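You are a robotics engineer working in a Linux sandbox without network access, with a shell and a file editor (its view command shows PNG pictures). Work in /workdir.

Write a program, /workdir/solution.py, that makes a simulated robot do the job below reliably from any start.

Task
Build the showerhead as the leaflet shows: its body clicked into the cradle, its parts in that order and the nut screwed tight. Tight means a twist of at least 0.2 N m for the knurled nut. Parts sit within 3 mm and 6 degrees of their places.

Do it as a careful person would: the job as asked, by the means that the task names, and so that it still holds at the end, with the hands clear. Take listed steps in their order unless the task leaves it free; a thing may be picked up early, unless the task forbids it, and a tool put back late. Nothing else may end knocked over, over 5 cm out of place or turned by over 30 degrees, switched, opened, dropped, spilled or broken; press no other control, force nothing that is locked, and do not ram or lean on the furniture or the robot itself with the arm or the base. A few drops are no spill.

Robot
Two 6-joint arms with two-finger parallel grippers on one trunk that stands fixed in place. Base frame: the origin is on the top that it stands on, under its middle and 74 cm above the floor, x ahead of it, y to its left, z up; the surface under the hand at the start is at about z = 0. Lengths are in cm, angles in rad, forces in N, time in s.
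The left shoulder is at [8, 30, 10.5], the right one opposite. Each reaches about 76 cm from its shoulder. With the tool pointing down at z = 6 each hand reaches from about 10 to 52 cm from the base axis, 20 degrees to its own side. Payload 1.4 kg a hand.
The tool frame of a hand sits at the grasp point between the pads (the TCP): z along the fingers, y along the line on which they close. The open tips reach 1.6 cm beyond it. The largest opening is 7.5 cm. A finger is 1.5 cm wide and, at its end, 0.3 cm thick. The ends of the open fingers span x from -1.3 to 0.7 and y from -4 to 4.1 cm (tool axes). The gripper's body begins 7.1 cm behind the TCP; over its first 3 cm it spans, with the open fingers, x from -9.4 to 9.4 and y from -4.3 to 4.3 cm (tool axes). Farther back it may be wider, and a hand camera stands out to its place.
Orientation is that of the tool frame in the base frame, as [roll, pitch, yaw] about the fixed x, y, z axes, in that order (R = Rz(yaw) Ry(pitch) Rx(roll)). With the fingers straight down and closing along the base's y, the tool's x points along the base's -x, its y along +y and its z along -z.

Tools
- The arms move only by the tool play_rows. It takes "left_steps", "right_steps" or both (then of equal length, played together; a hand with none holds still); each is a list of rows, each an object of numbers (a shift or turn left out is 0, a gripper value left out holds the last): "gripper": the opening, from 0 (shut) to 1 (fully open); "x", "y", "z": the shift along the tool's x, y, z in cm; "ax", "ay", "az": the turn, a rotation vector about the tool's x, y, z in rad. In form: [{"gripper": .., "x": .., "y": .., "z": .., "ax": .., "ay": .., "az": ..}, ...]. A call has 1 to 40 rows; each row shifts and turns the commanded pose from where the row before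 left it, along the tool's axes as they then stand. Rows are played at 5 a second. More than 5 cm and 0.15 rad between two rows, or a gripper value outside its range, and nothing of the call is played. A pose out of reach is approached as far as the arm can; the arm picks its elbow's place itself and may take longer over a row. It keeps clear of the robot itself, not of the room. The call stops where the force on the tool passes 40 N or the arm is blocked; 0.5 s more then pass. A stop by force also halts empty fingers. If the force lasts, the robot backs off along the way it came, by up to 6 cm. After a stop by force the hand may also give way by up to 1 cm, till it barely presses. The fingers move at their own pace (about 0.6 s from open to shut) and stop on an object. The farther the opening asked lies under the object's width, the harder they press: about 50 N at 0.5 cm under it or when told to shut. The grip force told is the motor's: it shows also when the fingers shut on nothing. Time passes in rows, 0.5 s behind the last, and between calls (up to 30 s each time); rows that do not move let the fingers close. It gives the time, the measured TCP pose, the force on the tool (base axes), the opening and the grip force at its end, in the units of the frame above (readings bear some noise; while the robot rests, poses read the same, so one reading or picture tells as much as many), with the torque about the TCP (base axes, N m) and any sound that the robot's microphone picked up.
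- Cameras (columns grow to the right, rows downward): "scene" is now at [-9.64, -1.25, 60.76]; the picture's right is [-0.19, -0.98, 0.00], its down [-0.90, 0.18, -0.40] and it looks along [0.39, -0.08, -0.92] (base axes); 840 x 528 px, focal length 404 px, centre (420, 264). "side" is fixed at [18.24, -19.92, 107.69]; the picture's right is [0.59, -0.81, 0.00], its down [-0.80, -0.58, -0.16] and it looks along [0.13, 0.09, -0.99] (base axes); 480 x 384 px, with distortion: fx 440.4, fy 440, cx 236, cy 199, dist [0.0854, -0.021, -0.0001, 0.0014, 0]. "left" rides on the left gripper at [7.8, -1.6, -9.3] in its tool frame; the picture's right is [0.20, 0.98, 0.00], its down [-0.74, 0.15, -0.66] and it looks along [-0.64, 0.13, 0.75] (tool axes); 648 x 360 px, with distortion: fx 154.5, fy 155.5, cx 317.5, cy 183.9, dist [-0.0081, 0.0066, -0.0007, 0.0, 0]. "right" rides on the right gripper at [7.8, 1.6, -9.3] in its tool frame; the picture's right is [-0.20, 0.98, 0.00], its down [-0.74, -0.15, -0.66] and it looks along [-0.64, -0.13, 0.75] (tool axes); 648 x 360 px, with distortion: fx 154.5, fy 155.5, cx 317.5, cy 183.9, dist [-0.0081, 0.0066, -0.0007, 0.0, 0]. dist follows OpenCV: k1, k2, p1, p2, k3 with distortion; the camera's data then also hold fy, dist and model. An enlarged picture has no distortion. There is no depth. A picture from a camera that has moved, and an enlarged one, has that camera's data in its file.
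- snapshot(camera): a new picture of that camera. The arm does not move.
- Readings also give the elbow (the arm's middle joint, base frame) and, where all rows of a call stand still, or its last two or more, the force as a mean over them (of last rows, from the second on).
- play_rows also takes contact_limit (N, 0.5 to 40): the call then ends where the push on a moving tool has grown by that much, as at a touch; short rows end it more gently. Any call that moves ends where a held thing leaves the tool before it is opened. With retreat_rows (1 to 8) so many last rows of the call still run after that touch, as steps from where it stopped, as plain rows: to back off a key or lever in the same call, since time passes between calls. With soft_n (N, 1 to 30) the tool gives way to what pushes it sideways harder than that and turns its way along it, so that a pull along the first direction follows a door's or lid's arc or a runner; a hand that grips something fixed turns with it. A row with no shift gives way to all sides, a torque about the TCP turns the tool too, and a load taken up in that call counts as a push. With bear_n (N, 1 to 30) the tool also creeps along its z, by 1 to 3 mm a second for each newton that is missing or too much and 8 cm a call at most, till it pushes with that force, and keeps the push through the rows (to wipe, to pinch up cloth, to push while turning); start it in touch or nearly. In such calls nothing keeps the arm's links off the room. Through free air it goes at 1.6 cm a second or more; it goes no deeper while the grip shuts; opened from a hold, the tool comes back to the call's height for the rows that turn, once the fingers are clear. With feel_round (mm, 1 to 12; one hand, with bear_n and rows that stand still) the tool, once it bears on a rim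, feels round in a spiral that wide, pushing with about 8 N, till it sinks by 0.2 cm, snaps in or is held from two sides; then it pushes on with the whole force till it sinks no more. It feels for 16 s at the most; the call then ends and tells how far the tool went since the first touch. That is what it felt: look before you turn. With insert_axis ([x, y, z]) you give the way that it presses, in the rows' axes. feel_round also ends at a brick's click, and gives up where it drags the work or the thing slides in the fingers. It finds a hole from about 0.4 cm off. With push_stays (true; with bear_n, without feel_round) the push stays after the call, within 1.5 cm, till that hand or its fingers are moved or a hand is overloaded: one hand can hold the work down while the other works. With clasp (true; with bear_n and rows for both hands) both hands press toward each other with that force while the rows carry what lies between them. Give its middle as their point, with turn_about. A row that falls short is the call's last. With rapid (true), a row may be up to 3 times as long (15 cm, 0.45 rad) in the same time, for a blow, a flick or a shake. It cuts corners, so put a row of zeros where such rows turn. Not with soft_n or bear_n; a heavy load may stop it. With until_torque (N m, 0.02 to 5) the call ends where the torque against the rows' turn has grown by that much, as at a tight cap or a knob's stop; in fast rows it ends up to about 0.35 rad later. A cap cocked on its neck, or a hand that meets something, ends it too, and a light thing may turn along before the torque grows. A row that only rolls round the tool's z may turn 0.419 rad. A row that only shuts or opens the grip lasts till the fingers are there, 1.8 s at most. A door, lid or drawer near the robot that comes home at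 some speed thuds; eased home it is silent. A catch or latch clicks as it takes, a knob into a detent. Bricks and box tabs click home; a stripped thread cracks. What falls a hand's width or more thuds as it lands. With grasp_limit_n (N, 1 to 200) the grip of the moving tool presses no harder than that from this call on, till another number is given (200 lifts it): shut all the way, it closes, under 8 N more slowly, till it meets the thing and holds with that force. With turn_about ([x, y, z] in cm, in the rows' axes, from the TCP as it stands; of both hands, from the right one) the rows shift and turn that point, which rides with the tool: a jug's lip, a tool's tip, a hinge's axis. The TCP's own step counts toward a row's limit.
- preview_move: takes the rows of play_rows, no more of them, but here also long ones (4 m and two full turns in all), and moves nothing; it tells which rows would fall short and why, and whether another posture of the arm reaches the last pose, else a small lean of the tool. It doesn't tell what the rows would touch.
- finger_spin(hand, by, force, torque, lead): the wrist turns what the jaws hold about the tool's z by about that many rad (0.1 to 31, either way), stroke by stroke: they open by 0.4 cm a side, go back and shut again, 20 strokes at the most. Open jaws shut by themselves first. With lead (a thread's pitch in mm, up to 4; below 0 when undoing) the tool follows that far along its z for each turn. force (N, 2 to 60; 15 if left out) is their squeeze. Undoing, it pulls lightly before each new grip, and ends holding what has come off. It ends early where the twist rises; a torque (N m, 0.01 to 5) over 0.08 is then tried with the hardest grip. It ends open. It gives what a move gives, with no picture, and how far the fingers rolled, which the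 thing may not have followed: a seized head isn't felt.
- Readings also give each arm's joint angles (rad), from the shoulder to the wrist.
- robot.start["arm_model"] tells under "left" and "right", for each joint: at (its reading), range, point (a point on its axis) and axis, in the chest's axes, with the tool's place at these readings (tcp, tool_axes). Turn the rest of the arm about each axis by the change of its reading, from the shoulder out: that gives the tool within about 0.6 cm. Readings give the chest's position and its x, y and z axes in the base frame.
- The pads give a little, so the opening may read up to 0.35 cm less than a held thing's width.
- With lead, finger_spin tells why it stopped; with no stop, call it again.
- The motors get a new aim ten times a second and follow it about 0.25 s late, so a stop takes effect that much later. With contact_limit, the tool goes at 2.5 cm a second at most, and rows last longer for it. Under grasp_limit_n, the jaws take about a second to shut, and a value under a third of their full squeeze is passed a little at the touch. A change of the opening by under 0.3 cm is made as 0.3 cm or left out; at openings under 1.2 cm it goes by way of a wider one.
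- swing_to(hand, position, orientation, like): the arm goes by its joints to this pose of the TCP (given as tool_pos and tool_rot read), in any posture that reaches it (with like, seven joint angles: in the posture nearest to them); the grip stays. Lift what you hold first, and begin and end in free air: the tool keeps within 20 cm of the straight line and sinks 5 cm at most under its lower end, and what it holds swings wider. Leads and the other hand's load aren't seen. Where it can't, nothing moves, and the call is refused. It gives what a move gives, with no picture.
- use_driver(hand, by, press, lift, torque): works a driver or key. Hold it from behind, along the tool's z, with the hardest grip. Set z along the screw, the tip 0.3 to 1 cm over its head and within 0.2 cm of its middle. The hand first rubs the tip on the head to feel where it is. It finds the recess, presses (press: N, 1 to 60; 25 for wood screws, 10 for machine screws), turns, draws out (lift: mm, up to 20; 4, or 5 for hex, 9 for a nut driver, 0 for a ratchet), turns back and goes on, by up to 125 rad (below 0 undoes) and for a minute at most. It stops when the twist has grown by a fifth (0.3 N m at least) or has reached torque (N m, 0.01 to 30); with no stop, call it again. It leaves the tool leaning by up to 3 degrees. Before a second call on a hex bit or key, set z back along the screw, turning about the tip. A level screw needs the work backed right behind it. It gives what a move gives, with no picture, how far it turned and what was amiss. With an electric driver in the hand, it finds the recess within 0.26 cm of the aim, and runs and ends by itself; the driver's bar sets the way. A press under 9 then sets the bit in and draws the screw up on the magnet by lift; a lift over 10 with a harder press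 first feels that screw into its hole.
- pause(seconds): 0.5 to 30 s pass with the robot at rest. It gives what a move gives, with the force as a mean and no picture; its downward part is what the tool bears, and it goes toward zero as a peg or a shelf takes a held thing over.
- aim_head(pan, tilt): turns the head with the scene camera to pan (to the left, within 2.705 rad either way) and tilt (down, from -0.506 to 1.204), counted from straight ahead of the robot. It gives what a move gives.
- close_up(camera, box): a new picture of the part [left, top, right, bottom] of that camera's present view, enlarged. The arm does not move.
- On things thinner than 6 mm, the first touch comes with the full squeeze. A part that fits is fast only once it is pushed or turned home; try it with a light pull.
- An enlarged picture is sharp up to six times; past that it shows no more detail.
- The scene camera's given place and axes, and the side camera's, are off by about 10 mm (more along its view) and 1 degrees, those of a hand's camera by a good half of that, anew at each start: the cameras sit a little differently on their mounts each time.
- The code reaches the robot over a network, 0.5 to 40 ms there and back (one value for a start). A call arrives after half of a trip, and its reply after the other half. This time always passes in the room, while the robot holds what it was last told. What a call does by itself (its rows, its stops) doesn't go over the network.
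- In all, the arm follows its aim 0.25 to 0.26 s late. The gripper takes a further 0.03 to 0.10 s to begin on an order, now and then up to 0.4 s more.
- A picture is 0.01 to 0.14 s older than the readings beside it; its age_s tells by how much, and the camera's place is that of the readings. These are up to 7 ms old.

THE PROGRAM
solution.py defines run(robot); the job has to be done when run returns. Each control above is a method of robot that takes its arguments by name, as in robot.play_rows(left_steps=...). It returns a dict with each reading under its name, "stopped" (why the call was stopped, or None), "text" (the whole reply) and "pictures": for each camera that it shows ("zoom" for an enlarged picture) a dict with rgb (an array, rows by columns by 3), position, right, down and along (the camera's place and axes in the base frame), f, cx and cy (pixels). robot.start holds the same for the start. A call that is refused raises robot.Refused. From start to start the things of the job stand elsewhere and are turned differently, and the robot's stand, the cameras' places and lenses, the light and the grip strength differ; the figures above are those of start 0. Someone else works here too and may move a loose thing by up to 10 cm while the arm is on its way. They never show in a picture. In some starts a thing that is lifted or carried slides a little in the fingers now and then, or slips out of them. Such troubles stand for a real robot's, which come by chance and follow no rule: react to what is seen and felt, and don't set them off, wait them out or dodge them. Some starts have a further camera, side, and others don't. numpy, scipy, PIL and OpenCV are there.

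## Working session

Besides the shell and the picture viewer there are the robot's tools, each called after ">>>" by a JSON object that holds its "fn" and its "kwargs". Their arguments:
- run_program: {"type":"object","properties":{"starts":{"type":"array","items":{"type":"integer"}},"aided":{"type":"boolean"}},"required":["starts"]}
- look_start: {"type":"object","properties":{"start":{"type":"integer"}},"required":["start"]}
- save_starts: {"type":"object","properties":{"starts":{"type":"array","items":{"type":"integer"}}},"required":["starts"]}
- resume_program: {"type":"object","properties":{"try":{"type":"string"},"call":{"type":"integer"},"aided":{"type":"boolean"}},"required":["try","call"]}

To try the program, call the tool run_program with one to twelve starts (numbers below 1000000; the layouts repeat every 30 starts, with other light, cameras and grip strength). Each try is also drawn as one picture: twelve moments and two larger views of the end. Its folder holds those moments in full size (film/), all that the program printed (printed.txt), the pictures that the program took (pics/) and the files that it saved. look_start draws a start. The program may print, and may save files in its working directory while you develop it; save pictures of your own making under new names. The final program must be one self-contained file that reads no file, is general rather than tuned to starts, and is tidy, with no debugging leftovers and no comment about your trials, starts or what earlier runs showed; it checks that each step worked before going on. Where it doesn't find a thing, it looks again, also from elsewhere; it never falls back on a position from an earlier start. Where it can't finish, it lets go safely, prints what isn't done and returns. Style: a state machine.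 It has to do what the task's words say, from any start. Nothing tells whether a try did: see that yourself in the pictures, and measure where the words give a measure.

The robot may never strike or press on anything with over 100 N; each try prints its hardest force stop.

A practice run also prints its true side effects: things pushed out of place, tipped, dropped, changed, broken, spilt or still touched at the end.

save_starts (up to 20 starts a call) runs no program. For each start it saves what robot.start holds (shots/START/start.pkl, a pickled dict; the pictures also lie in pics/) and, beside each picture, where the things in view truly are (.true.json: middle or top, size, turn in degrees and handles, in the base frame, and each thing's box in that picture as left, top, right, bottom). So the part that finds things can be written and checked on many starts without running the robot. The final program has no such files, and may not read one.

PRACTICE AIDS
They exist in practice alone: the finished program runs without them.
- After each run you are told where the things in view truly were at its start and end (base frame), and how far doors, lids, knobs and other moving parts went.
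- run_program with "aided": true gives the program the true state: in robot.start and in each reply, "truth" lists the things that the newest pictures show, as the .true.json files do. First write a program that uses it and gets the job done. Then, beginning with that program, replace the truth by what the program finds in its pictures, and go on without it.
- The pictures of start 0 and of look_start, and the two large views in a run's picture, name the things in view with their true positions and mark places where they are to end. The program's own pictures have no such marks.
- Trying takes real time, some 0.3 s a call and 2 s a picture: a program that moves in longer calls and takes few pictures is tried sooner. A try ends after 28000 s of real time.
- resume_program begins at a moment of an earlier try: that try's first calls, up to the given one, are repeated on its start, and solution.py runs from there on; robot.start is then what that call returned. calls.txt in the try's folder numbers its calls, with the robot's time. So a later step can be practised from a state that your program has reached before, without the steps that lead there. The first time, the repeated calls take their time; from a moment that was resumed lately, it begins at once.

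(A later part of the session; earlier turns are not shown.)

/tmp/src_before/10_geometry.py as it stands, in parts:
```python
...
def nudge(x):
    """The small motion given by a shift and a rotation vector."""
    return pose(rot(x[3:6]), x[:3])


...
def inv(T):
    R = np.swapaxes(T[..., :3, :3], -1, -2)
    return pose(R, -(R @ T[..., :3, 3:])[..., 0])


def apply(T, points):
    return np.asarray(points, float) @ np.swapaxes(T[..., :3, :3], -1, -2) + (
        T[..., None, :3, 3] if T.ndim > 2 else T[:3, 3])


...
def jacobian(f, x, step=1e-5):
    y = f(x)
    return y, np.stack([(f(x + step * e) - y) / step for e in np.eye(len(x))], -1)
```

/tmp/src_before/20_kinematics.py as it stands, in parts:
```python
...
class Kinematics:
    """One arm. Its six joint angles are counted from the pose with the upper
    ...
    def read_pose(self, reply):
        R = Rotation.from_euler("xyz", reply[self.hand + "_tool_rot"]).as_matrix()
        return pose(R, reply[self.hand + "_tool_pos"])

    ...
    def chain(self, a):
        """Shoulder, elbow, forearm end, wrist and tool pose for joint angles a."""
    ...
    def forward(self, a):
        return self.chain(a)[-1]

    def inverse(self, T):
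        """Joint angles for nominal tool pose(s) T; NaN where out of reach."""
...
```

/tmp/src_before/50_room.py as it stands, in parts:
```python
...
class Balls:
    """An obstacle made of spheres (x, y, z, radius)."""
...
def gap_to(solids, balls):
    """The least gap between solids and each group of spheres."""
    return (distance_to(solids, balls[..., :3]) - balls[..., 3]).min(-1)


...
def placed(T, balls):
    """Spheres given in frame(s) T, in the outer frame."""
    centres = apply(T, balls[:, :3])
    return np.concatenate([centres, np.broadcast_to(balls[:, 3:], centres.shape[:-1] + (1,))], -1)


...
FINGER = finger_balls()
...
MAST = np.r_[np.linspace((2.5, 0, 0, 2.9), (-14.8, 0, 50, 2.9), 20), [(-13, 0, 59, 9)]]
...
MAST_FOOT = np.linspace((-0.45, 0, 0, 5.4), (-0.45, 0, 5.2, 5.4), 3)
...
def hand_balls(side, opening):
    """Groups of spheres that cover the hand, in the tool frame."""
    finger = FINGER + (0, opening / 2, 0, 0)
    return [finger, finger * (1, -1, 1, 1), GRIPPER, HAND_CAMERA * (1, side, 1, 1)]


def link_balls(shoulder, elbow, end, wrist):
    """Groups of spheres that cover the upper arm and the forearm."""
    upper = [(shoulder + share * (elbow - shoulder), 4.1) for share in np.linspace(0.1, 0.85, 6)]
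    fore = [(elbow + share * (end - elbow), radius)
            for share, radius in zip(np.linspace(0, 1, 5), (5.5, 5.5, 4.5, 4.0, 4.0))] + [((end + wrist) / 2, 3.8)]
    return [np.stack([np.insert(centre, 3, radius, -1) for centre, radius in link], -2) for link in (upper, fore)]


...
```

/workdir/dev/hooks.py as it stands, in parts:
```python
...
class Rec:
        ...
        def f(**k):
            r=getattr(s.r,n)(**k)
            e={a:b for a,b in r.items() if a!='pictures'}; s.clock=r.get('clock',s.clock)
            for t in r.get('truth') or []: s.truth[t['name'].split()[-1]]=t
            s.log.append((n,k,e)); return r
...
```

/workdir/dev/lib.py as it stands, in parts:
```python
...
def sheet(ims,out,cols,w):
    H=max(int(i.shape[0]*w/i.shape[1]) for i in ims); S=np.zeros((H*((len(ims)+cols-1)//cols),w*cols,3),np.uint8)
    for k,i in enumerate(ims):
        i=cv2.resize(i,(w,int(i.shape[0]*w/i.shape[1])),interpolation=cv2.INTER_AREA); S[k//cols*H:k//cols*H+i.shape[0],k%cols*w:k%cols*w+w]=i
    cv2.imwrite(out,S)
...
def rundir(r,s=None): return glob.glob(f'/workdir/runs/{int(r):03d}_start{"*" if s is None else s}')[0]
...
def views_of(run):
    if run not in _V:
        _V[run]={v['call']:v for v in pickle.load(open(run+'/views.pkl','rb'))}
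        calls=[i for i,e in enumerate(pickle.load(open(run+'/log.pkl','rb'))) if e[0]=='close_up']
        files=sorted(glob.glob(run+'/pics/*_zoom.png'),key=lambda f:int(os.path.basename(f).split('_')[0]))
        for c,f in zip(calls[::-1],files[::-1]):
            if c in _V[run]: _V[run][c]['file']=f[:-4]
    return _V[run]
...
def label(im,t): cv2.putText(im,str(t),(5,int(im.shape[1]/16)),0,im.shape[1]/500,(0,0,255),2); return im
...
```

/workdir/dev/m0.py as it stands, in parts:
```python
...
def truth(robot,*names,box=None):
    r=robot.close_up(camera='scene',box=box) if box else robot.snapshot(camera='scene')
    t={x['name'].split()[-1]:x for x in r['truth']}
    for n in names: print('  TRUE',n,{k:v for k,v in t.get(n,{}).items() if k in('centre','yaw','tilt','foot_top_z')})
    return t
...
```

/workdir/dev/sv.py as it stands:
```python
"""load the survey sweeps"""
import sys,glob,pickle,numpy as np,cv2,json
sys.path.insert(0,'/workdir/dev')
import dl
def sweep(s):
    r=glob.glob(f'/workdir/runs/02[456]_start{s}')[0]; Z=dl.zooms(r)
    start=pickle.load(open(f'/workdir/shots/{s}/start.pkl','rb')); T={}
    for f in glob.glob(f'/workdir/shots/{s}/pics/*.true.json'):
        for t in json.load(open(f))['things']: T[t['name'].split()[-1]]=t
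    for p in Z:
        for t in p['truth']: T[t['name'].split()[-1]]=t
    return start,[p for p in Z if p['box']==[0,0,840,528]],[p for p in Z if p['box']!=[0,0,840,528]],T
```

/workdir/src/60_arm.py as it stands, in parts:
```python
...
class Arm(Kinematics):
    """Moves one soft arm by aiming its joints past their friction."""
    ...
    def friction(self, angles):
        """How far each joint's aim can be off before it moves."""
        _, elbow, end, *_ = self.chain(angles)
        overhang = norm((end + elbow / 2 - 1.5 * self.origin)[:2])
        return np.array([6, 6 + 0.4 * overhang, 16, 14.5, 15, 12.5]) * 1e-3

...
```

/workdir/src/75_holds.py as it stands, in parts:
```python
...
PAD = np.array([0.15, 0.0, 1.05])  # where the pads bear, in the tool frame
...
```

```bash
cd /workdir && sed -n '/^\[289 418\]/,/DONE body/p' runs/031_start56/say.txt | grep  "bear\|==\|!!\|DONE\|hold" | cut -c1-150; cd dev; python - <<'E'
import pickle,numpy as np
L=pickle.load(open('/workdir/runs/031_start56/log.pkl','rb'))
print([ (t['name'],t['centre'],t.get('yaw')) for t in L[0][2]['truth'] if 'cradle' in t['name'] or 'leaf' in t['name']])
for i in list(range(192,207))+list(range(226,240,2)):
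    n,k,e=L[i]; t=[x for x in e.get('truth') or [] if 'body' in x['name']]
    print(i,n,e.get('right_tool_pos'),(t[0]['centre'],t[0].get('foot_top_z'),t[0].get('yaw'),t[0].get('tilt')) if t else '')
E
```

```text
[292 424]   bear 4 h 2.70 xy [-0.17 -0.18] F [-5.9, -3.9, 5.2] 
[293 426]   bear 8 h 2.68 xy [-0.23 -0.19] F [-3.1, -2.7, 8.2] 
[294 428]   bear 12 h 2.61 xy [-0.23 -0.2 ] F [-4.1, -2.3, 13.2] 
[295 430]   bear 16 h 2.54 xy [-0.27 -0.23] F [-3.7, -1.0, 17.1] 
[296 432]   bear 20 h 2.45 xy [-0.32 -0.24] F [-2.1, -2.4, 21.9] 
[297 434]   bear 24 h 1.99 xy [-0.48 -0.34] F [-0.4, -0.1, 25.7] 
[298 436]   bear 24 h 1.96 xy [-0.48 -0.32] F [2.1, 2.1, 28.0] 
[299 438]   bear 28 h 1.82 xy [-0.51 -0.34] F [1.6, 2.1, 31.9] 
[300 440]   bear 32 h 1.76 xy [-0.56 -0.32] F [3.1, 1.8, 36.2] 
[300 440] !! SETBACK it did not click into the cradle
[300 440] == RECOVER body
[302 443] == SEAT body
[334 476]   bear 4 h 2.70 xy [-0.17 -0.29] F [-5.9, -3.3, 4.4] 
[335 478]   bear 8 h 2.67 xy [-0.19 -0.3 ] F [-1.2, 0.1, 11.2] 
[336 480]   bear 12 h 2.62 xy [-0.23 -0.3 ] F [-3.2, -2.3, 13.7] 
[337 482]   bear 16 h 2.55 xy [-0.29 -0.36] F [-0.9, -0.2, 17.6] 
[338 484]   bear 20 h 2.37 xy [-0.4  -0.43] F [-1.1, -0.7, 22.0] 
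[339 486]   bear 24 h 1.86 xy [-0.58 -0.48] F [0.5, 1.0, 25.9] 
[340 488]   bear 24 h 1.78 xy [-0.58 -0.38] F [2.9, 2.1, 29.2] 
[341 490]   bear 28 h 1.73 xy [-0.65 -0.41] F [0.0, 1.0, 31.8] 
[342 492]   bear 32 h 1.66 xy [-0.68 -0.42] F [3.1, 2.6, 37.3] 
[342 492] !! SETBACK it did not click into the cradle
[342 492] == RECOVER body
[344 496] == SET_DOWN body
[351 511] == CHOOSE body
[351 511]   hold right cost 6.6 tilt 0.30 [ 0.95  0.53 -0.37 -0.33  0.27  0.96]
[351 511] == PICK body
[369 529] == SEAT body
[401 567]   bear 4 h 1.21 xy [-0.07 -0.14] F [3.1, 2.0, 8.7] 
[402 569]   bear 8 h 1.14 xy [-0.12 -0.15] F [2.1, 0.9, 11.7] 
[403 571]   bear 12 h 1.08 xy [-0.16 -0.14] F [2.4, 1.8, 16.9] 
[404 573]   bear 16 h 1.03 xy [-0.23 -0.1 ] F [2.0, 0.8, 20.6] 
[405 575]   bear 20 h 0.82 xy [-0.37 -0.19] F [0.9, 0.4, 21.3] 
[406 577]   bear 20 h 0.73 xy [-0.39 -0.17] F [1.2, 0.0, 22.4] ['heard: snap']
[410 582]   DONE body [42.26 -8.9   1.2 ] err [0.26 0.1  0.  ] yaw -0.0
[('showerhead leaflet', [55.9, 24.6, 13.3], -1.0)]
192 close_up None ([49.5, -9.0, 8.0], [4.3, 11.7], 0.0, 1)
193 close_up None ([49.5, -9.0, 8.0], [4.3, 11.7], 0.0, 1)
194 play_rows [41.92, -8.88, 9.76] ([49.5, -9.0, 8.0], [4.3, 11.7], 0.0, 1)
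195 play_rows [41.97, -8.9, 9.87] ([49.5, -9.0, 8.1], [4.4, 11.7], 0.0, 1)
196 play_rows [41.46, -8.86, 8.21] ([49.1, -9.2, 6.5], [2.6, 10.4], 0.0, 2)
197 play_rows [41.42, -8.89, 8.21] ([49.1, -9.2, 6.5], [2.6, 10.4], 0.0, 2)
198 play_rows [41.43, -8.95, 8.14] ([49.1, -9.1, 6.4], [2.5, 10.4], 0.0, 2)
199 play_rows [41.4, -8.9, 8.07] ([49.1, -9.1, 6.4], [2.4, 10.4], 0.0, 2)
200 play_rows [41.39, -8.82, 7.98] ([49.2, -9.1, 6.3], [2.2, 10.4], 0.0, 3)
201 play_rows [41.47, -8.84, 7.67] ([49.3, -9.1, 5.8], [1.2, 10.4], 0.0, 5)
202 play_rows [41.42, -8.9, 7.61] ([49.3, -9.1, 5.8], [1.1, 10.5], 0.0, 5)
203 play_rows [41.43, -8.87, 7.51] ([49.3, -9.1, 5.7], [0.9, 10.5], 0.0, 6)
204 play_rows [41.41, -8.91, 7.05] ([49.3, -9.1, 5.7], [0.9, 10.5], 0.0, 6)
205 play_rows [41.41, -8.86, 7.02] ([49.3, -9.1, 5.7], [0.9, 10.5], 0.0, 6)
206 play_rows [41.39, -8.83, 7.0] ([49.3, -9.1, 5.7], [0.9, 10.5], 0.0, 6)
226 close_up None ([49.6, -9.0, 8.0], [4.3, 11.8], 0.0, 1)
228 play_rows [41.45, -8.85, 8.12] ([49.2, -9.2, 6.5], [2.7, 10.4], 0.0, 1)
230 play_rows [41.43, -8.94, 8.06] ([49.2, -9.1, 6.4], [2.5, 10.4], 0.0, 2)
232 play_rows [41.44, -8.86, 7.85] ([49.2, -9.1, 6.2], [2.0, 10.4], 0.0, 3)
234 play_rows [41.33, -8.85, 7.56] ([49.3, -9.1, 6.0], [1.6, 10.4], 0.0, 4)
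236 play_rows [41.42, -8.84, 7.34] ([49.3, -9.1, 5.7], [0.9, 10.5], 0.0, 6)
238 play_rows [41.41, -8.91, 6.92] ([49.3, -9.1, 5.7], [0.9, 10.5], 0.0, 6)
```

```bash
cd /workdir/dev && ls ../runs/031_start56/film; cat > ex6.py <<'E'
from lib import *
r=rundir(31,56); V=views_of(r)
cs=[c for c,m in V.items() if m['cam']=='right' and 60<c<200]; print([(c,[f[0] for f in V[c].get('fits',[])][:1]) for c in cs])
ims=[label(cv2.imread(V[c]['file']+'.png'),c) for c in (cs[2],cs[5],173,193)]
sheet(ims,'/workdir/tmp/a.png',2,900)
E
rm -f ../tmp/a.png; python ex6.py
```

```text
00_0s.png
01_51s.png
02_136s.png
03_178s.png
04_260s.png
05_356s.png
06_494s.png
07_677s.png
08_927s.png
09_1084s.png
10_1267s.png
11_1446s.png
[(65, ['cradle']), (68, ['cradle']), (72, ['cradle']), (75, ['cradle']), (79, ['cradle']), (83, ['cradle']), (86, ['cradle']), (89, ['cradle']), (92, ['cradle']), (103, ['body']), (127, ['body']), (128, []), (132, ['body']), (138, ['body']), (141, ['body']), (143, ['body']), (154, ['body']), (155, []), (158, ['body']), (164, ['body']), (167, ['body']), (169, ['body']), (172, ['body']), (173, ['cradle']), (181, ['body']), (182, ['cradle']), (192, ['body']), (193, ['cradle'])]
```

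View /workdir/tmp/a.png

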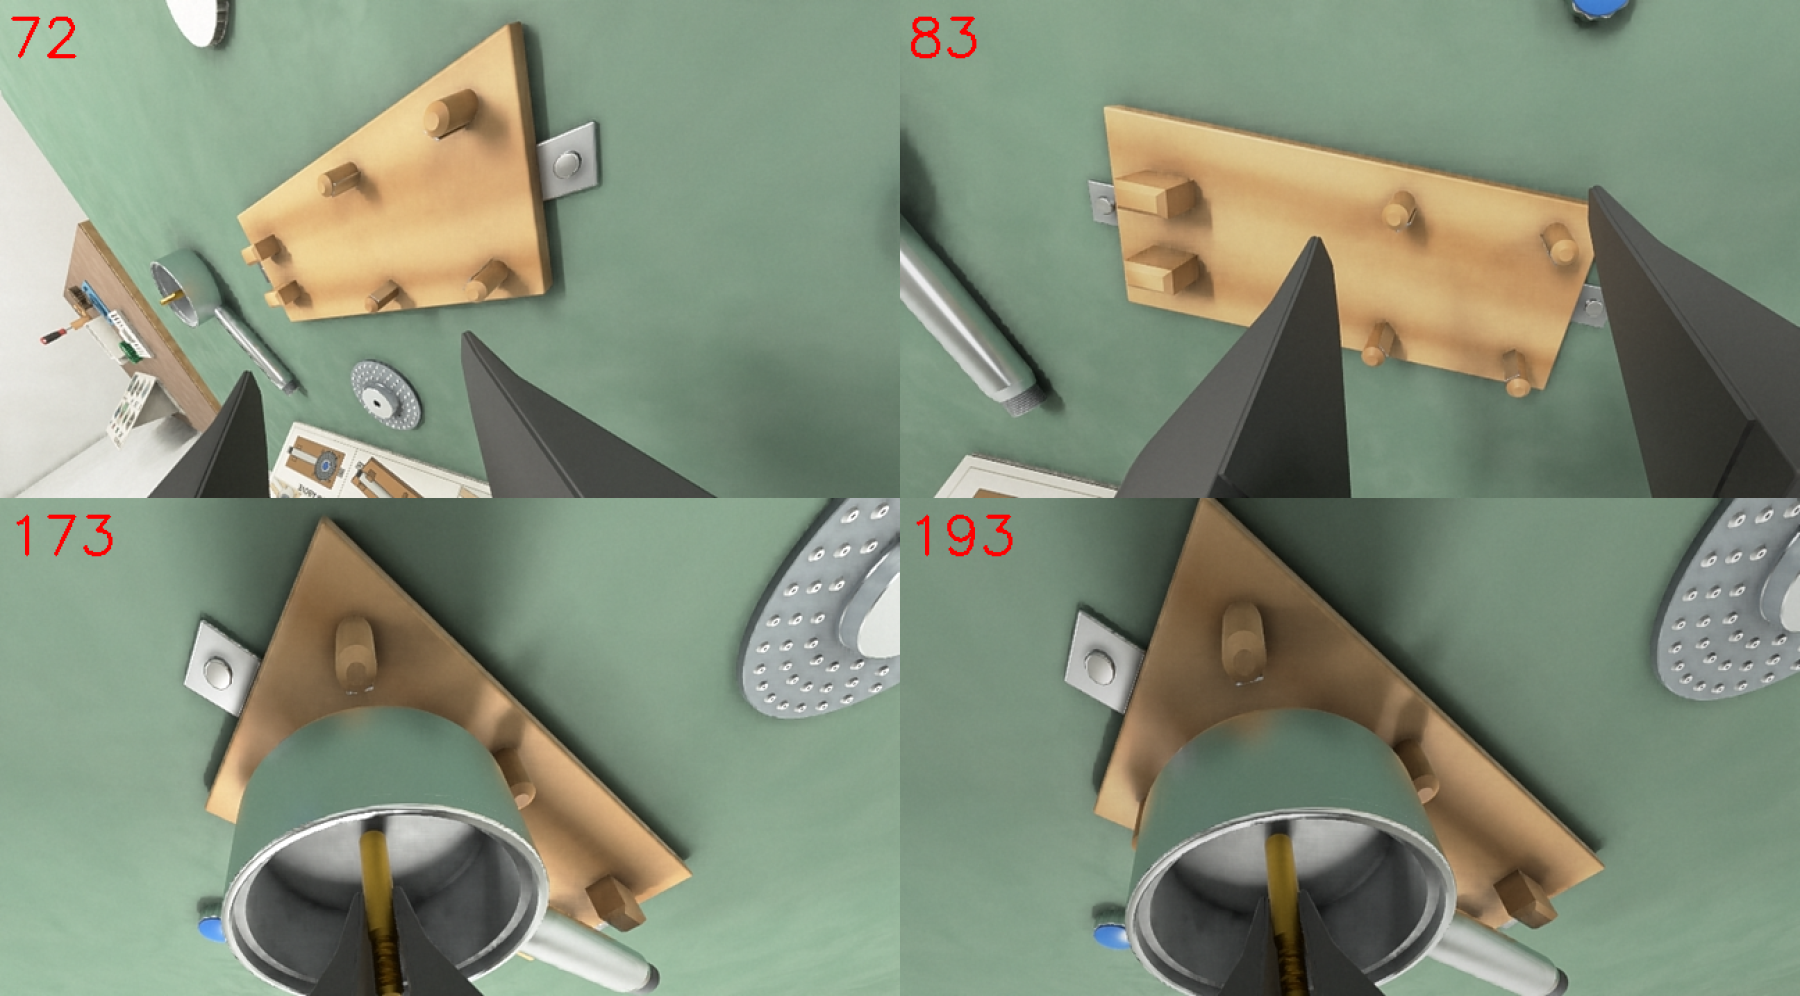

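```bash
cd /workdir && for f in runs/03[01]_*/say.txt runs/029_*/say.txt; do awk -v f=$(echo $f | cut -d/ -f2) '/== SEAT body/{p=1;n=0;next} /==/{p=0} p&&/ bear /{ if(n++==0){s=$0; sub(/^[^]]*\] +/,"",s); print f, s}}' $f; done; cd dev; python - <<'E'
from lib import *
L=pickle.load(open('/workdir/runs/031_start56/log.pkl','rb'))
st=pickle.load(open('/workdir/shots/26/start.pkl','rb'))
K=Kinematics('right',L[0][2])
for i in (194,195,196,289,290,291,292):
    n,k,e=L[i]
    if n!='play_rows': continue
    print(i,K.inverse(K.read_pose(e)).round(4).tolist(),len(k['right_steps']))
    if i in (196,291): print([[r.get(a,0) for a in ('x','y','z','ax','ay','az')] for r in k['right_steps']])
E
```

```text
031_start34 bear 4 h 1.35 xy [-0.02 -0.04] F [0.6, 0.9, 5.1] 
031_start36 bear 4 h 1.19 xy [-0.04  0.04] F [2.1, 2.9, 8.2] 
031_start40 bear 4 h 1.33 xy [ 0.13 -0.18] F [0.6, 0.7, 7.6] 
031_start43 bear 4 h 1.15 xy [-0.13 -0.14] F [-0.2, -0.5, 7.3] 
031_start44 bear 4 h 1.23 xy [ 0.09 -0.24] F [-0.4, -0.6, 6.1] 
031_start47 bear 4 h 1.31 xy [-0.05 -0.21] F [2.4, -0.5, 6.9] 
031_start49 bear 4 h 1.23 xy [ 0.14 -0.02] F [-2.5, -1.4, 6.4] 
031_start54 bear 4 h 1.16 xy [-0.   -0.08] F [1.8, 2.3, 6.8] 
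031_start56 bear 4 h 2.97 xy [-0.51 -0.16] F [-4.4, -4.0, 4.5] 
031_start56 bear 4 h 2.94 xy [-0.48 -0.2 ] F [-4.5, -3.6, 4.5] 
031_start56 bear 4 h 2.70 xy [-0.17 -0.18] F [-5.9, -3.9, 5.2] 
031_start56 bear 4 h 2.70 xy [-0.17 -0.29] F [-5.9, -3.3, 4.4] 
031_start56 bear 4 h 1.21 xy [-0.07 -0.14] F [3.1, 2.0, 8.7] 
031_start60 bear 4 h 1.49 xy [-0.13  0.24] F [0.1, -0.4, 5.6] 
029_start13 bear 4 h 1.24 xy [-0.11 -0.12] F [-1.4, -1.8, 6.2] 
029_start14 bear 4 h 1.26 xy [ 0.02 -0.07] F [0.2, -0.6, 9.4] 
029_start2 bear 4 h 1.32 xy [0.11 0.05] F [0.9, 0.0, 7.9] 
029_start21 bear 4 h 1.28 xy [-0.04 -0.09] F [-0.6, -0.7, 7.8] 
029_start3 bear 4 h 1.23 xy [-0.01  0.03] F [1.1, 0.9, 8.5] 
029_start5 bear 4 h 1.29 xy [0.03 0.05] F [0.4, -0.1, 8.2] 
029_start7 bear 4 h 1.35 xy [ 0.12 -0.1 ] F [3.3, 2.6, 9.1] 
029_start8 bear 4 h 1.29 xy [-0.05 -0.  ] F [2.6, 1.4, 8.7] 
194 [0.5346, 0.5506, -0.3632, -0.2555, -0.2595, -1.3383] 3
195 [0.5329, 0.5496, -0.366, -0.2539, -0.258, -1.3399] 3
196 [0.5416, 0.5287, -0.268, -0.3318, -0.2619, -1.3404] 13
[[1.11, -0.46, 0.93, 0.0198, 0.0087, -0.0378], [-0.18, 0.05, 0.11, -0.003, -0.0106, 0.0229], [0.15, -0.02, 0.53, 0.0059, 0.0006, -0.0015], [0.2, -0.03, 0.67, 0.0095, 0.0014, -0.0026], [0.21, -0.03, 0.67, 0.0097, 0.0014, -0.0027], [0.2, -0.04, 0.68, 0.0098, 0.0014, -0.0027], [0.19, -0.04, 0.64, 0.0088, 0.0012, -0.0025], [0.09, -0.0, 0.29, 0.0002, -0.0007, 0.0001], [0.08, -0.01, 0.28, 0.0001, -0.0008, 0.0], [0.09, -0.0, 0.29, 0.0001, -0.0008, 0.0001], [0.08, -0.0, 0.29, 0.0002, -0.0007, 0.0], [0, 0, 0, 0, 0, 0], [0, 0, 0, 0, 0, 0]]
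291 [0.5351, 0.47, -0.1809, -0.5173, -0.1848, -0.7346] 13
[[0.09, -0.94, 1.11, 0.022, 0.0134, -0.0007], [0.29, 0.3, 0.22, -0.0031, 0.0002, 0.009], [0.08, 0.0, 0.29, -0.0002, -0.0008, 0.0004], [0.08, 0.0, 0.29, -0.0003, -0.0007, 0.0003], [0.15, -0.01, 0.47, 0.003, 0.0028, -0.0006], [0.2, -0.02, 0.62, 0.0057, 0.0058, -0.0014], [0.2, -0.02, 0.63, 0.0057, 0.0058, -0.0013], [0.2, -0.02, 0.61, 0.0056, 0.0057, -0.0014], [0.21, -0.03, 0.62, 0.0056, 0.0056, -0.0013], [0.14, -0.01, 0.44, 0.0024, 0.0022, -0.0005], [0.08, -0.0, 0.28, -0.0002, -0.0007, 0.0003], [0, 0, 0, 0, 0, 0], [0, 0, 0, 0, 0, 0]]
292 [0.5346, 0.4721, -0.1848, -0.5119, -0.1826, -0.7309] 7
```

```bash
cd /workdir && rm -f tmp/a.png; python - <<'E'
import cv2,numpy as np
a=cv2.imread('runs/031_start56/film/05_356s.png'); print(a.shape); cv2.imwrite('tmp/a.png',cv2.resize(a,None,fx=1400/a.shape[1],fy=1400/a.shape[1],interpolation=cv2.INTER_CUBIC))
E
cd dev; python - <<'E'
import pickle
L=pickle.load(open('/workdir/runs/031_start56/log.pkl','rb'))
for i in list(range(290,303))+[332,333,334,342]:
    n,k,e=L[i]; t=[x for x in e.get('truth') or [] if 'body' in x['name']]
    print(i,n,e.get('right_tool_pos'),e.get('right_wrist_torque'),(t[0]['centre'],t[0].get('foot_top_z'),t[0].get('yaw'),t[0].get('tilt')) if t else '')
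print(t)
E
```

```text
(400, 640, 3)
290 close_up None None ([49.5, -9.0, 8.0], [4.2, 11.7], 0.0, 1)
291 play_rows [41.75, -8.99, 8.42] [-0.38, 0.38, -0.01] ([49.3, -9.0, 5.7], [1.0, 10.4], 1.0, 6)
292 play_rows [41.71, -9.01, 8.43] [-0.16, 0.0, 0.04] ([49.3, -9.0, 5.7], [1.0, 10.4], 1.0, 6)
293 play_rows [41.7, -9.04, 8.38] [-0.24, -0.07, 0.03] ([49.3, -9.0, 5.7], [1.0, 10.4], 1.0, 6)
294 play_rows [41.71, -9.05, 8.31] [-0.36, -0.09, -0.03] ([49.3, -9.0, 5.7], [1.0, 10.4], 1.0, 6)
295 play_rows [41.65, -9.02, 8.24] [-0.48, -0.13, 0.02] ([49.3, -9.0, 5.7], [1.0, 10.5], 1.0, 6)
296 play_rows [41.61, -9.0, 8.15] [-0.38, -0.1, 0.08] ([49.3, -9.0, 5.7], [0.9, 10.5], 1.0, 6)
297 play_rows [41.49, -9.09, 7.67] [-0.45, 0.02, 0.01] ([49.3, -9.0, 5.7], [0.9, 10.5], 1.0, 6)
298 play_rows [41.5, -9.05, 7.64] [-0.5, 0.11, 0.03] ([49.3, -9.0, 5.7], [0.9, 10.5], 1.0, 6)
299 play_rows [41.49, -9.07, 7.49] [-0.53, 0.07, 0.02] ([49.3, -9.0, 5.7], [0.9, 10.5], 1.0, 6)
300 play_rows [41.44, -9.04, 7.44] [-0.5, 0.07, 0.05] ([49.3, -9.0, 5.7], [0.9, 10.5], 1.0, 6)
301 play_rows [41.83, -9.04, 8.46] [-0.2, 0.14, -0.05] ([49.3, -9.0, 5.7], [1.0, 10.4], 1.0, 6)
302 play_rows [41.42, -9.41, 11.52] [0.0, -0.02, -0.01] ([48.8, -9.3, 8.6], [3.6, 13.6], 1.0, 7)
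332 play_rows [42.03, -8.77, 10.46] [0.02, 0.05, 0.03] ([49.7, -8.8, 8.3], [4.6, 11.9], 1.0, 1)
333 play_rows [41.73, -9.02, 8.4] [-0.36, 0.4, -0.09] ([49.4, -9.1, 5.7], [1.0, 10.4], 1.0, 6)
334 play_rows [41.7, -9.11, 8.37] [-0.19, -0.13, -0.02] ([49.4, -9.1, 5.7], [1.0, 10.4], 1.0, 6)
342 play_rows [41.27, -9.07, 7.28] [-0.59, 0.05, 0.04] ([49.4, -9.0, 5.7], [0.9, 10.5], 1.0, 6)
[{'name': 'showerhead body', 'centre': [49.4, -9.0, 5.7], 'size': [24.6, 9.4, 7.0], 'yaw': 1.0, 'tilt': 6, 'foot_top_z': [0.9, 10.5]}]
```

View /workdir/tmp/a.png

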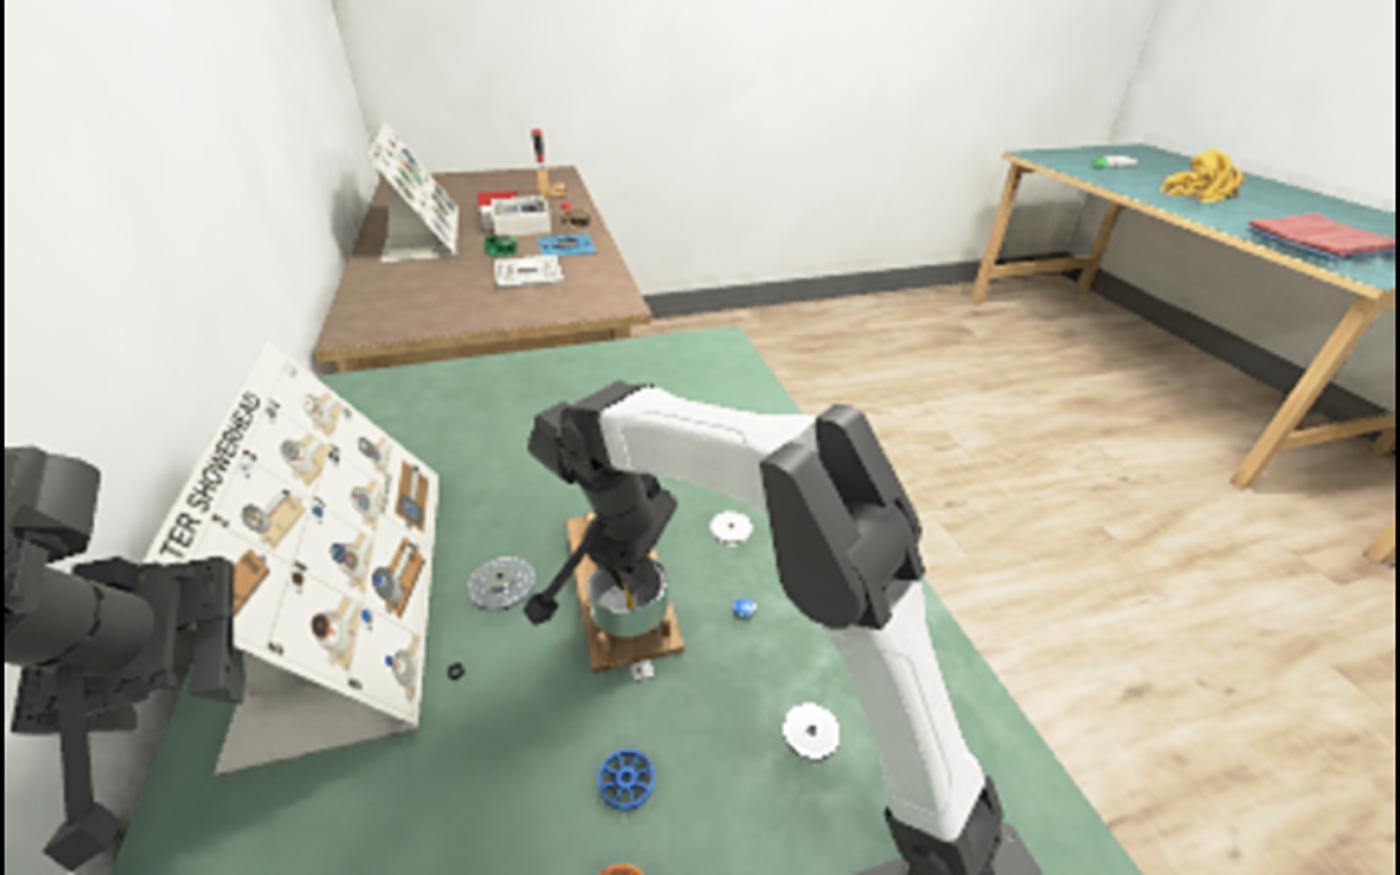

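```bash
cd /workdir/dev && cat fric.py; cat > load1.py <<'E'
from lib import *
class Fake:
    def __init__(s,st): s.start=st
rows=[]
for run in sorted(glob.glob('/workdir/runs/031_*'))+sorted(glob.glob('/workdir/runs/029_*')):
    L=pickle.load(open(run+'/log.pkl','rb'))
    class R: robot=Fake(L[0][2])
    for hand in ('left','right'):
        A=Arm(R,hand); cmd=A.command; prev=A.angles; truth=None
        for i,(n,k,e) in enumerate(L[1:],1):
            for t in e.get('truth') or []:
                if 'body' in t['name']: truth=(i,t)
            if hand+'_tool_pos' not in e: continue
            a=A.inverse(A.read_pose(e))
            if n=='swing_to' and k['hand']==hand: cmd=A.read_pose(e)
            st=k.get(hand+'_steps')
            if st:
                before=A.inverse(cmd); hist=[]
                for r in st: cmd=cmd@nudge(np.array([r.get(x,0) for x in ('x','y','z','ax','ay','az')],float)); hist.append(A.inverse(cmd))
                if e['stopped']: cmd=A.read_pose(e); prev=a; continue
                aim=hist[-1]; w=e[hand+'_gripper_width']
                if len(st)<=4 and np.isfinite(a).all():
                    held=0.8<w<1.0 and e[hand+'_grip_force']>20 and truth and truth[0]==i and truth[1]['foot_top_z'][0]>4.05
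                    empty=e[hand+'_grip_force']<1 and w>2.5 and e[hand+'_tool_pos'][2]>2.8
                    if held or empty: rows.append(dict(run=run,held=bool(held),a=a,aim=aim,moved=a-prev,fr=A.friction(a),A=A,t=truth[1] if held else None))
            prev=a
print(len(rows),sum(r['held'] for r in rows))
X=[];Y=[];JJ=[]
for r in rows:
    A,a=r['A'],r['a']; T=A.forward(a)
    if r['held']:
        yaw=np.radians(r['t']['yaw']); out=[]
        for d in (0,1):
            p=apply(inv(T),apply(T,PAD)+np.array([d*np.cos(yaw),d*np.sin(yaw),-2.5]))
            out.append(jacobian(lambda x:apply(A.forward(x),p),a)[1][2]/100/A.STIFFNESS)
        g=-np.array([out[0],out[1]-out[0]]).T
    else: g=np.zeros((6,2))
    for j in range(6):
        if abs(r['moved'][j])>0.0012:
            w=np.sign(r['moved'][j]); X.append(np.r_[g[j],-w*r['fr'][j]]); Y.append((a-r['aim']-A.DROOP)[j]); JJ.append((j,r['held']))
X,Y,JJ=map(np.array,(X,Y,JJ))
for name,m in [('all held',JJ[:,1]==1)]+[(f'held j{j}',(JJ[:,1]==1)&(JJ[:,0]==j)) for j in range(1,5)]+[('empty',JJ[:,1]==0)]:
    c=np.linalg.lstsq(X[m],Y[m],rcond=None)[0]; print(name,m.sum(),c,'rms before %.1f after %.1f'%(1e3*np.std(Y[m]-X[m,2]),1e3*np.std(Y[m]-X[m]@c)), 'mean before %.1f'%(1e3*np.mean(Y[m]-X[m,2])))
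E
python load1.py
```

```text
"""aims against reached joint angles, from the logs"""
from lib import *
def steps(run):
    L=pickle.load(open(run+'/log.pkl','rb')); st=L[0][2]; out=[]
    K={h:Kinematics(h,st) for h in('left','right')}; cmd={h:K[h].read_pose(st) for h in K}; ang={h:K[h].inverse(cmd[h]) for h in K}
    for i,(n,k,e) in enumerate(L):
        if 'left_tool_pos' not in e: continue
        for h in K:
            if n=='swing_to' and k['hand']==h: cmd[h]=pose(Rotation.from_euler('xyz',k['orientation']).as_matrix(),k['position'])
            rows=k.get(h+'_steps'); a=K[h].inverse(K[h].read_pose(e))
            if rows:
                a0=K[h].inverse(cmd[h])
                for r in rows: cmd[h]=cmd[h]@nudge(np.array([r.get(q,0) for q in('x','y','z','ax','ay','az')]))
                out.append(dict(i=i,h=h,rows=len(rows),moving=sum('x' in r for r in rows),aim0=a0,aim=K[h].inverse(cmd[h]),before=ang[h],after=a,K=K[h],F=e[h+'_force'],w=e[h+'_gripper_width']))
            ang[h]=a
    return out
if __name__=='__main__':
    np.set_printoptions(precision=0)
    for s in steps(rundir(sys.argv[1],sys.argv[2])):
        if int(sys.argv[3])<=s['i']<=int(sys.argv[4]): print(s['i'],s['moving'],'ask',((s['aim']-s['before'])*1e3).round().astype(int),'moved',((s['after']-s['before'])*1e3).round(1).tolist(),'lag',((s['aim']-s['after'])*1e3).round().astype(int),'model',(Arm.friction(s['K'],s['after'])*1e3)[1].round())
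2364 298
all held 747 [1.62 8.94 0.58] rms before 13.4 after 10.0 mean before 4.1
held j1 144 [1.65 3.1  0.72] rms before 14.2 after 12.6 mean before 6.2
held j2 178 [ 1.88 27.98  0.75] rms before 11.3 after 10.3 mean before 6.4
held j3 133 [1.69 3.05 0.3 ] rms before 16.8 after 8.3 mean before 4.0
held j4 96 [ 1.02 12.85  0.2 ] rms before 14.8 after 7.3 mean before 7.2
empty 5931 [0.   0.   0.54] rms before 12.7 after 10.5 mean before -0.4
```

```bash
cd /workdir && grep -B16 -A12 "SETBACK" runs/031_start34/say.txt | grep -v "trueup" | cut -c1-160 | head -50; for s in 60 54 44; do echo == $s; grep -B3 "fell short\|refused" runs/031_start$s/say.txt | cut -c1-160 | grep -v "^--\|== PICK"; done
```

```text
[198 246]   route right [(26, 4, 7), (30, -9, 13), (31, -12, 12)]
[202 251]   grip [0.97 0.97 0.96 0.96] w 5.7 in tool [0.42 0.01 1.99] lean 0.3 [ 31.01 -12.05   9.93] err [0.01 0.05 0.13] tilt 1
[208 256]   grip [0.86 0.86 0.66 0.71] w 5.7 in tool [0.42 0.01 2.  ] lean 0.9 [ 31.02 -11.79   8.67] err [0.02 0.11 0.17] tilt 1
[215 262]   grip [0.86 0.84 0.67 0.73] w 5.7 in tool [0.42 0.01 2.  ] lean 0.8 [ 31.08 -11.91   8.73] err [0.08 0.09 0.13] tilt 1
[218 264]   grip [0.83 0.83 0.75 0.78] w 5.7 in tool [0.39 0.01 1.99] lean 0.7 [ 31.21 -11.79   7.26] err [0.11 0.11 0.06]
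[223 273] == PRESS strainer
[223 273]   hold right cost 2.2 tilt 0.15 [ 0.61  0.22  0.24 -0.59  0.   -0.05]
[235 286]   settle left [ 0.   -0.04  0.19] 0.003
[242 297]   bear 4 h 3.16 xy [0.09 0.  ] F [-1.1, -2.0, 6.9] 
[243 299]   bear 8 h 3.11 xy [0.09 0.  ] F [0.9, 0.4, 10.7] 
[244 300]   bear 12 h 3.07 xy [ 0.06 -0.  ] F [2.4, 1.2, 16.5] 
[245 302]   bear 16 h 3.04 xy [ 0.04 -0.01] F [1.5, -0.3, 18.1] 
[247 304] !! SETBACK stopped in row 5 (right hand): the force on the tool passed its limit at 40 N (the readings are from after the stop); the commanded pose is
[247 304] == RECOVER strainer
[250 310] == PRESS strainer
[250 310]   hold right cost 2.6 tilt 0.15 [ 0.59  0.22  0.25 -0.58 -0.05 -0.42]
[265 330]   bear 4 h 2.96 xy [-0.06  0.01] F [-0.8, 0.0, 6.9] 
[266 331]   bear 8 h 2.95 xy [-0.08  0.01] F [-0.2, 0.2, 11.5] 
[267 333]   bear 12 h 2.91 xy [-0.09 -0.01] F [-1.9, -0.6, 14.3] 
[268 335]   bear 16 h 2.87 xy [-0.08 -0.01] F [0.9, 0.1, 20.4] 
[269 336]   bear 20 h 2.83 xy [-0.1  -0.02] F [-0.7, -0.5, 23.4] 
[270 338]   bear 24 h 2.57 xy [-0.32 -0.12] F [-0.2, 0.3, 25.8] 
[273 343]   DONE strainer [ 30.99 -12.     1.9 ] err [-0.01 -0.1   0.  ]
[273 343] == LOCATE filter
== 60
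[449 561]   hold right cost 1.9 tilt 0.15 [ 2.22  0.09  0.36 -0.65  0.1   0.7 ]
[450 563]   route right [(16, -5, 20), (-8, -13, 17), (-12, -5, 6)]
[453 570] !! SETBACK the right arm fell short
[461 581]   hold right cost 2.8 tilt 0.15 [ 2.24  0.08  0.37 -0.61  0.14  1.08]
[462 582]   route right [(2, -14, 9), (-8, -10, 10), (-12, -5, 6)]
[466 600] !! SETBACK the right arm fell short
[475 616]   hold right cost 4.4 tilt -0.00 [ 2.23  0.23  0.21 -0.53  0.    0.31]
[476 617]   route right [(-5, -10, 20), (-13, -7, 15), (-12, -5, 6)]
[477 630] !! SETBACK swing_to was refused: it found no way there; nothing moved
[485 640]   hold right cost 5.8 tilt 0.15 [ 2.22  0.09  0.36 -0.65  0.1   0.7 ]
[486 642]   route right [(1, -13, 9), (-8, -10, 10), (-12, -5, 6)]
[490 660] !! SETBACK the right arm fell short
[501 678]   hold right cost 6.7 tilt 0.15 [ 2.24  0.08  0.37 -0.61  0.14  1.08]
[502 679]   route right [(-3, -10, 17), (-11, -8, 10), (-12, -5, 6)]
[504 692] !! SETBACK the right arm fell short
== 54
[424 510]   route right [(27, -10, 13), (7, -7, 6)]
[427 514]   examine right rotor 0.82 [ 8.73 -9.1  -0.11] err [ 0.23  0.   -0.11]
[429 516] !! SETBACK the right arm fell short
[440 530]   route right [(36, -35, 12), (7, -7, 6)]
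[443 538]   examine right rotor 0.82 [ 8.74 -9.18 -0.11] err [ 0.24 -0.08 -0.11]
[446 541] !! SETBACK the right arm fell short
== 44
[282 334]   route right [(29, -10, 12), (23, -10, 13), (8, -6, 6)]
[286 339]   mesh 0.0068 is filter scale 31
[286 339]   examine right filter 1.00 [ 9.21 -7.06 -0.15] err [ 0.01  0.14 -0.15]
[288 341] !! SETBACK the right arm fell short
[299 355]   route right [(33, -20, 16), (8, -6, 6)]
[302 363]   mesh 0.0104 is filter scale 31
[302 363]   examine right filter 1.00 [ 9.24 -7.07 -0.14] err [ 0.04  0.13 -0.14]
[304 365] !! SETBACK the right arm fell short
```

```bash
cd /workdir/dev && cat > ex7.py <<'E'
from lib import *
def show(s,ids,hand='right'):
    L=pickle.load(open(f'/workdir/runs/031_start{s}/log.pkl','rb')); K=Kinematics(hand,L[0][2])
    for i in ids:
        n,k,e=L[i]
        a=K.inverse(K.read_pose(e)); T=K.forward(a)
        hb=placed(T,np.concatenate(hand_balls(K.side,e[hand+'_gripper_width']))); up,fo=link_balls(*K.chain(a)[:4])
        gaps={nm:[round(float(gap_to([Balls(B)],b)),1) for B in (MAST,MAST_FOOT,np.array([[*K.origin[:2],3.0,9.2]]))] for nm,b in dict(fing=hb[:2*len(FINGER)],grip=hb[2*len(FINGER):-2],cam=hb[-2:],fore=fo).items()}
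        print(s,i,n,len(k.get(hand+'_steps',[])),e[hand+'_tool_pos'],a,e[hand+'_gripper_width'],gaps); print('    ',[l[:260] for l in e['text'].split('\n') if 'as far' in l])
    return L
for s in (60,54,44):
    L=pickle.load(open(f'/workdir/runs/031_start{s}/log.pkl','rb'))
    show(s,[i for i,(n,k,e) in enumerate(L) if 'as far as the arm' in e.get('text','')])
L=pickle.load(open(f'/workdir/runs/031_start34/log.pkl','rb'))
for i in range(242,250): n,k,e=L[i]; print(i,n,e.get('right_tool_pos'),e.get('right_force'),[t['foot_top_z'] for t in e.get('truth') or [] if 'strainer' in t['name']],k.get('right_steps') if i==246 else '')
E
python ex7.py
```

```text
60 452 play_rows 23 [-1.6, -8.13, 18.16] [ 1.87 -0.33  0.3  -0.35  0.19  0.55] 7.5 {'fing': [1.6, 7.1, 16.0], 'grip': [-0.4, 13.4, 18.0], 'cam': [13.3, 19.5, 13.6], 'fore': [9.0, 26.2, 18.4]}
     ["right hand out of reach, approached as far as the arm can: row 16 (row 16: the arm would meet the robot's body; short by 1.2 cm and 0.087 rad)"]
60 465 play_rows 6 [1.53, -13.65, 9.45] [ 1.8  -0.18  0.54 -0.17  0.29  1.39] 7.5 {'fing': [4.2, 4.5, 4.8], 'grip': [3.3, 5.6, 9.0], 'cam': [12.5, 13.6, 12.4], 'fore': [5.5, 17.0, 18.2]}
     ["right hand out of reach, approached as far as the arm can: row 1 (row 1: the arm would meet the robot's body; short by 1.2 cm and 0.052 rad)"]
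60 477 play_rows 31 [-3.52, -8.78, 19.79] [ 2.04 -0.33  0.25 -0.33  0.03  0.35] 7.5 {'fing': [1.4, 9.1, 17.4], 'grip': [-0.7, 15.4, 19.4], 'cam': [13.4, 21.0, 14.4], 'fore': [9.0, 28.2, 18.4]}
     ["right hand out of reach, approached as far as the arm can: row 30 (row 30: the arm would meet the robot's body; short by 1.7 cm and 0.087 rad)"]
60 489 play_rows 6 [2.33, -13.01, 9.35] [ 1.77 -0.14  0.52 -0.22  0.24  1.1 ] 7.5 {'fing': [2.7, 3.4, 5.5], 'grip': [0.6, 4.8, 9.7], 'cam': [13.3, 14.6, 11.3], 'fore': [5.0, 16.4, 18.4]}
     ["right hand out of reach, approached as far as the arm can: row 1 (row 1: the arm would meet the robot's body; short by 2.1 cm and 0.122 rad)"]
60 494 play_rows 40 [3.29, -12.79, 9.37] [ 1.72 -0.14  0.52 -0.22  0.23  1.09] 7.5 {'fing': [2.8, 3.3, 5.6], 'grip': [0.3, 4.5, 9.7], 'cam': [14.0, 15.0, 11.4], 'fore': [5.6, 16.5, 18.4]}
     ["right hand out of reach, approached as far as the arm can: row 2 (row 2: the arm would meet the robot's body; short by 1.3 cm and 0.07 rad)"]
60 503 play_rows 33 [0.77, -7.79, 17.53] [ 1.86 -0.29  0.29 -0.3   0.1   0.72] 7.5 {'fing': [1.9, 6.9, 14.5], 'grip': [-0.5, 13.1, 17.0], 'cam': [13.5, 19.4, 15.0], 'fore': [8.3, 25.5, 18.6]}
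     ["right hand out of reach, approached as far as the arm can: row 31 (row 31: the arm would meet the robot's body; short by 2.2 cm and 0.122 rad)"]
54 428 play_rows 6 [7.23, -7.04, 4.05] [ 1.47 -0.15  0.72 -0.78 -0.06 -0.48] 7.5 {'fing': [1.7, 0.2, 10.8], 'grip': [2.4, 1.6, 11.0], 'cam': [9.0, 8.7, 7.5], 'fore': [8.8, 13.5, 17.1]}
     ["right hand out of reach, approached as far as the arm can: row 4 (row 4: the arm would meet the robot's body; short by 0.3 cm and 0.0 rad)"]
54 445 play_rows 3 [7.3, -6.95, 3.52] [ 1.44 -0.14  0.74 -0.73 -0.12 -1.03] 7.5 {'fing': [2.0, 0.4, 8.8], 'grip': [2.7, 1.6, 9.3], 'cam': [5.1, 5.1, 12.8], 'fore': [9.4, 13.4, 17.0]}
     ["right hand out of reach, approached as far as the arm can: row 1 (row 1: the arm would meet the robot's body; short by 0.3 cm and 0.0 rad)"]
44 287 play_rows 6 [8.02, -5.86, 4.89] [ 1.43 -0.1   0.64 -0.75  0.01 -0.26] 7.49 {'fing': [1.8, 0.4, 13.2], 'grip': [2.7, 2.2, 13.3], 'cam': [9.6, 9.4, 7.4], 'fore': [9.3, 14.2, 17.7]}
     ["right hand out of reach, approached as far as the arm can: row 3 (row 3: the arm would meet the robot's body; short by 0.6 cm and 0.0 rad)"]
44 303 play_rows 5 [8.1, -5.8, 4.08] [ 1.4  -0.09  0.67 -0.73 -0.06 -0.81] 7.49 {'fing': [1.8, 0.5, 10.7], 'grip': [2.9, 2.0, 11.2], 'cam': [5.7, 5.9, 12.0], 'fore': [9.9, 14.0, 17.5]}
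     ["right hand out of reach, approached as far as the arm can: row 3 (row 3: the arm would meet the robot's body; short by 0.4 cm and 0.0 rad)"]
242 play_rows [31.33, -11.7, 4.44] [-1.1, -2.0, 6.9] [[2.0, 2.8]] 
243 play_rows [31.35, -11.72, 4.39] [0.9, 0.4, 10.7] [[2.0, 2.8]] 
244 play_rows [31.32, -11.72, 4.35] [2.4, 1.2, 16.5] [[2.0, 2.8]] 
245 play_rows [31.34, -11.8, 4.32] [1.5, -0.3, 18.1] [[2.0, 2.8]] 
246 play_rows [31.35, -11.74, 4.36] [0.3, 0.1, 3.7] [[1.9, 2.7]] [{'x': 0.16, 'y': -0.02, 'z': 0.22, 'ax': 0.0009, 'ay': 0.0075, 'az': -0.0001}, {'x': 0.16, 'y': -0.02, 'z': 0.21, 'ax': 0.001, 'ay': 0.0076, 'az': -0.0001}, {'x': 0.16, 'y': -0.02, 'z': 0.22, 'ax': 0.0009, 'ay': 0.0075, 'az': -0.0001}, {}, {}, {}]
247 swing_to [31.36, -11.74, 4.39] [-0.8, 0.0, 2.2] [[1.9, 2.7]] 
248 play_rows [31.37, -11.74, 4.41] [0.3, 0.2, -0.1] [[1.9, 2.7]] 
249 play_rows [31.36, -11.74, 4.42] [1.0, 0.0, 1.1] [[1.9, 2.7]] 
```

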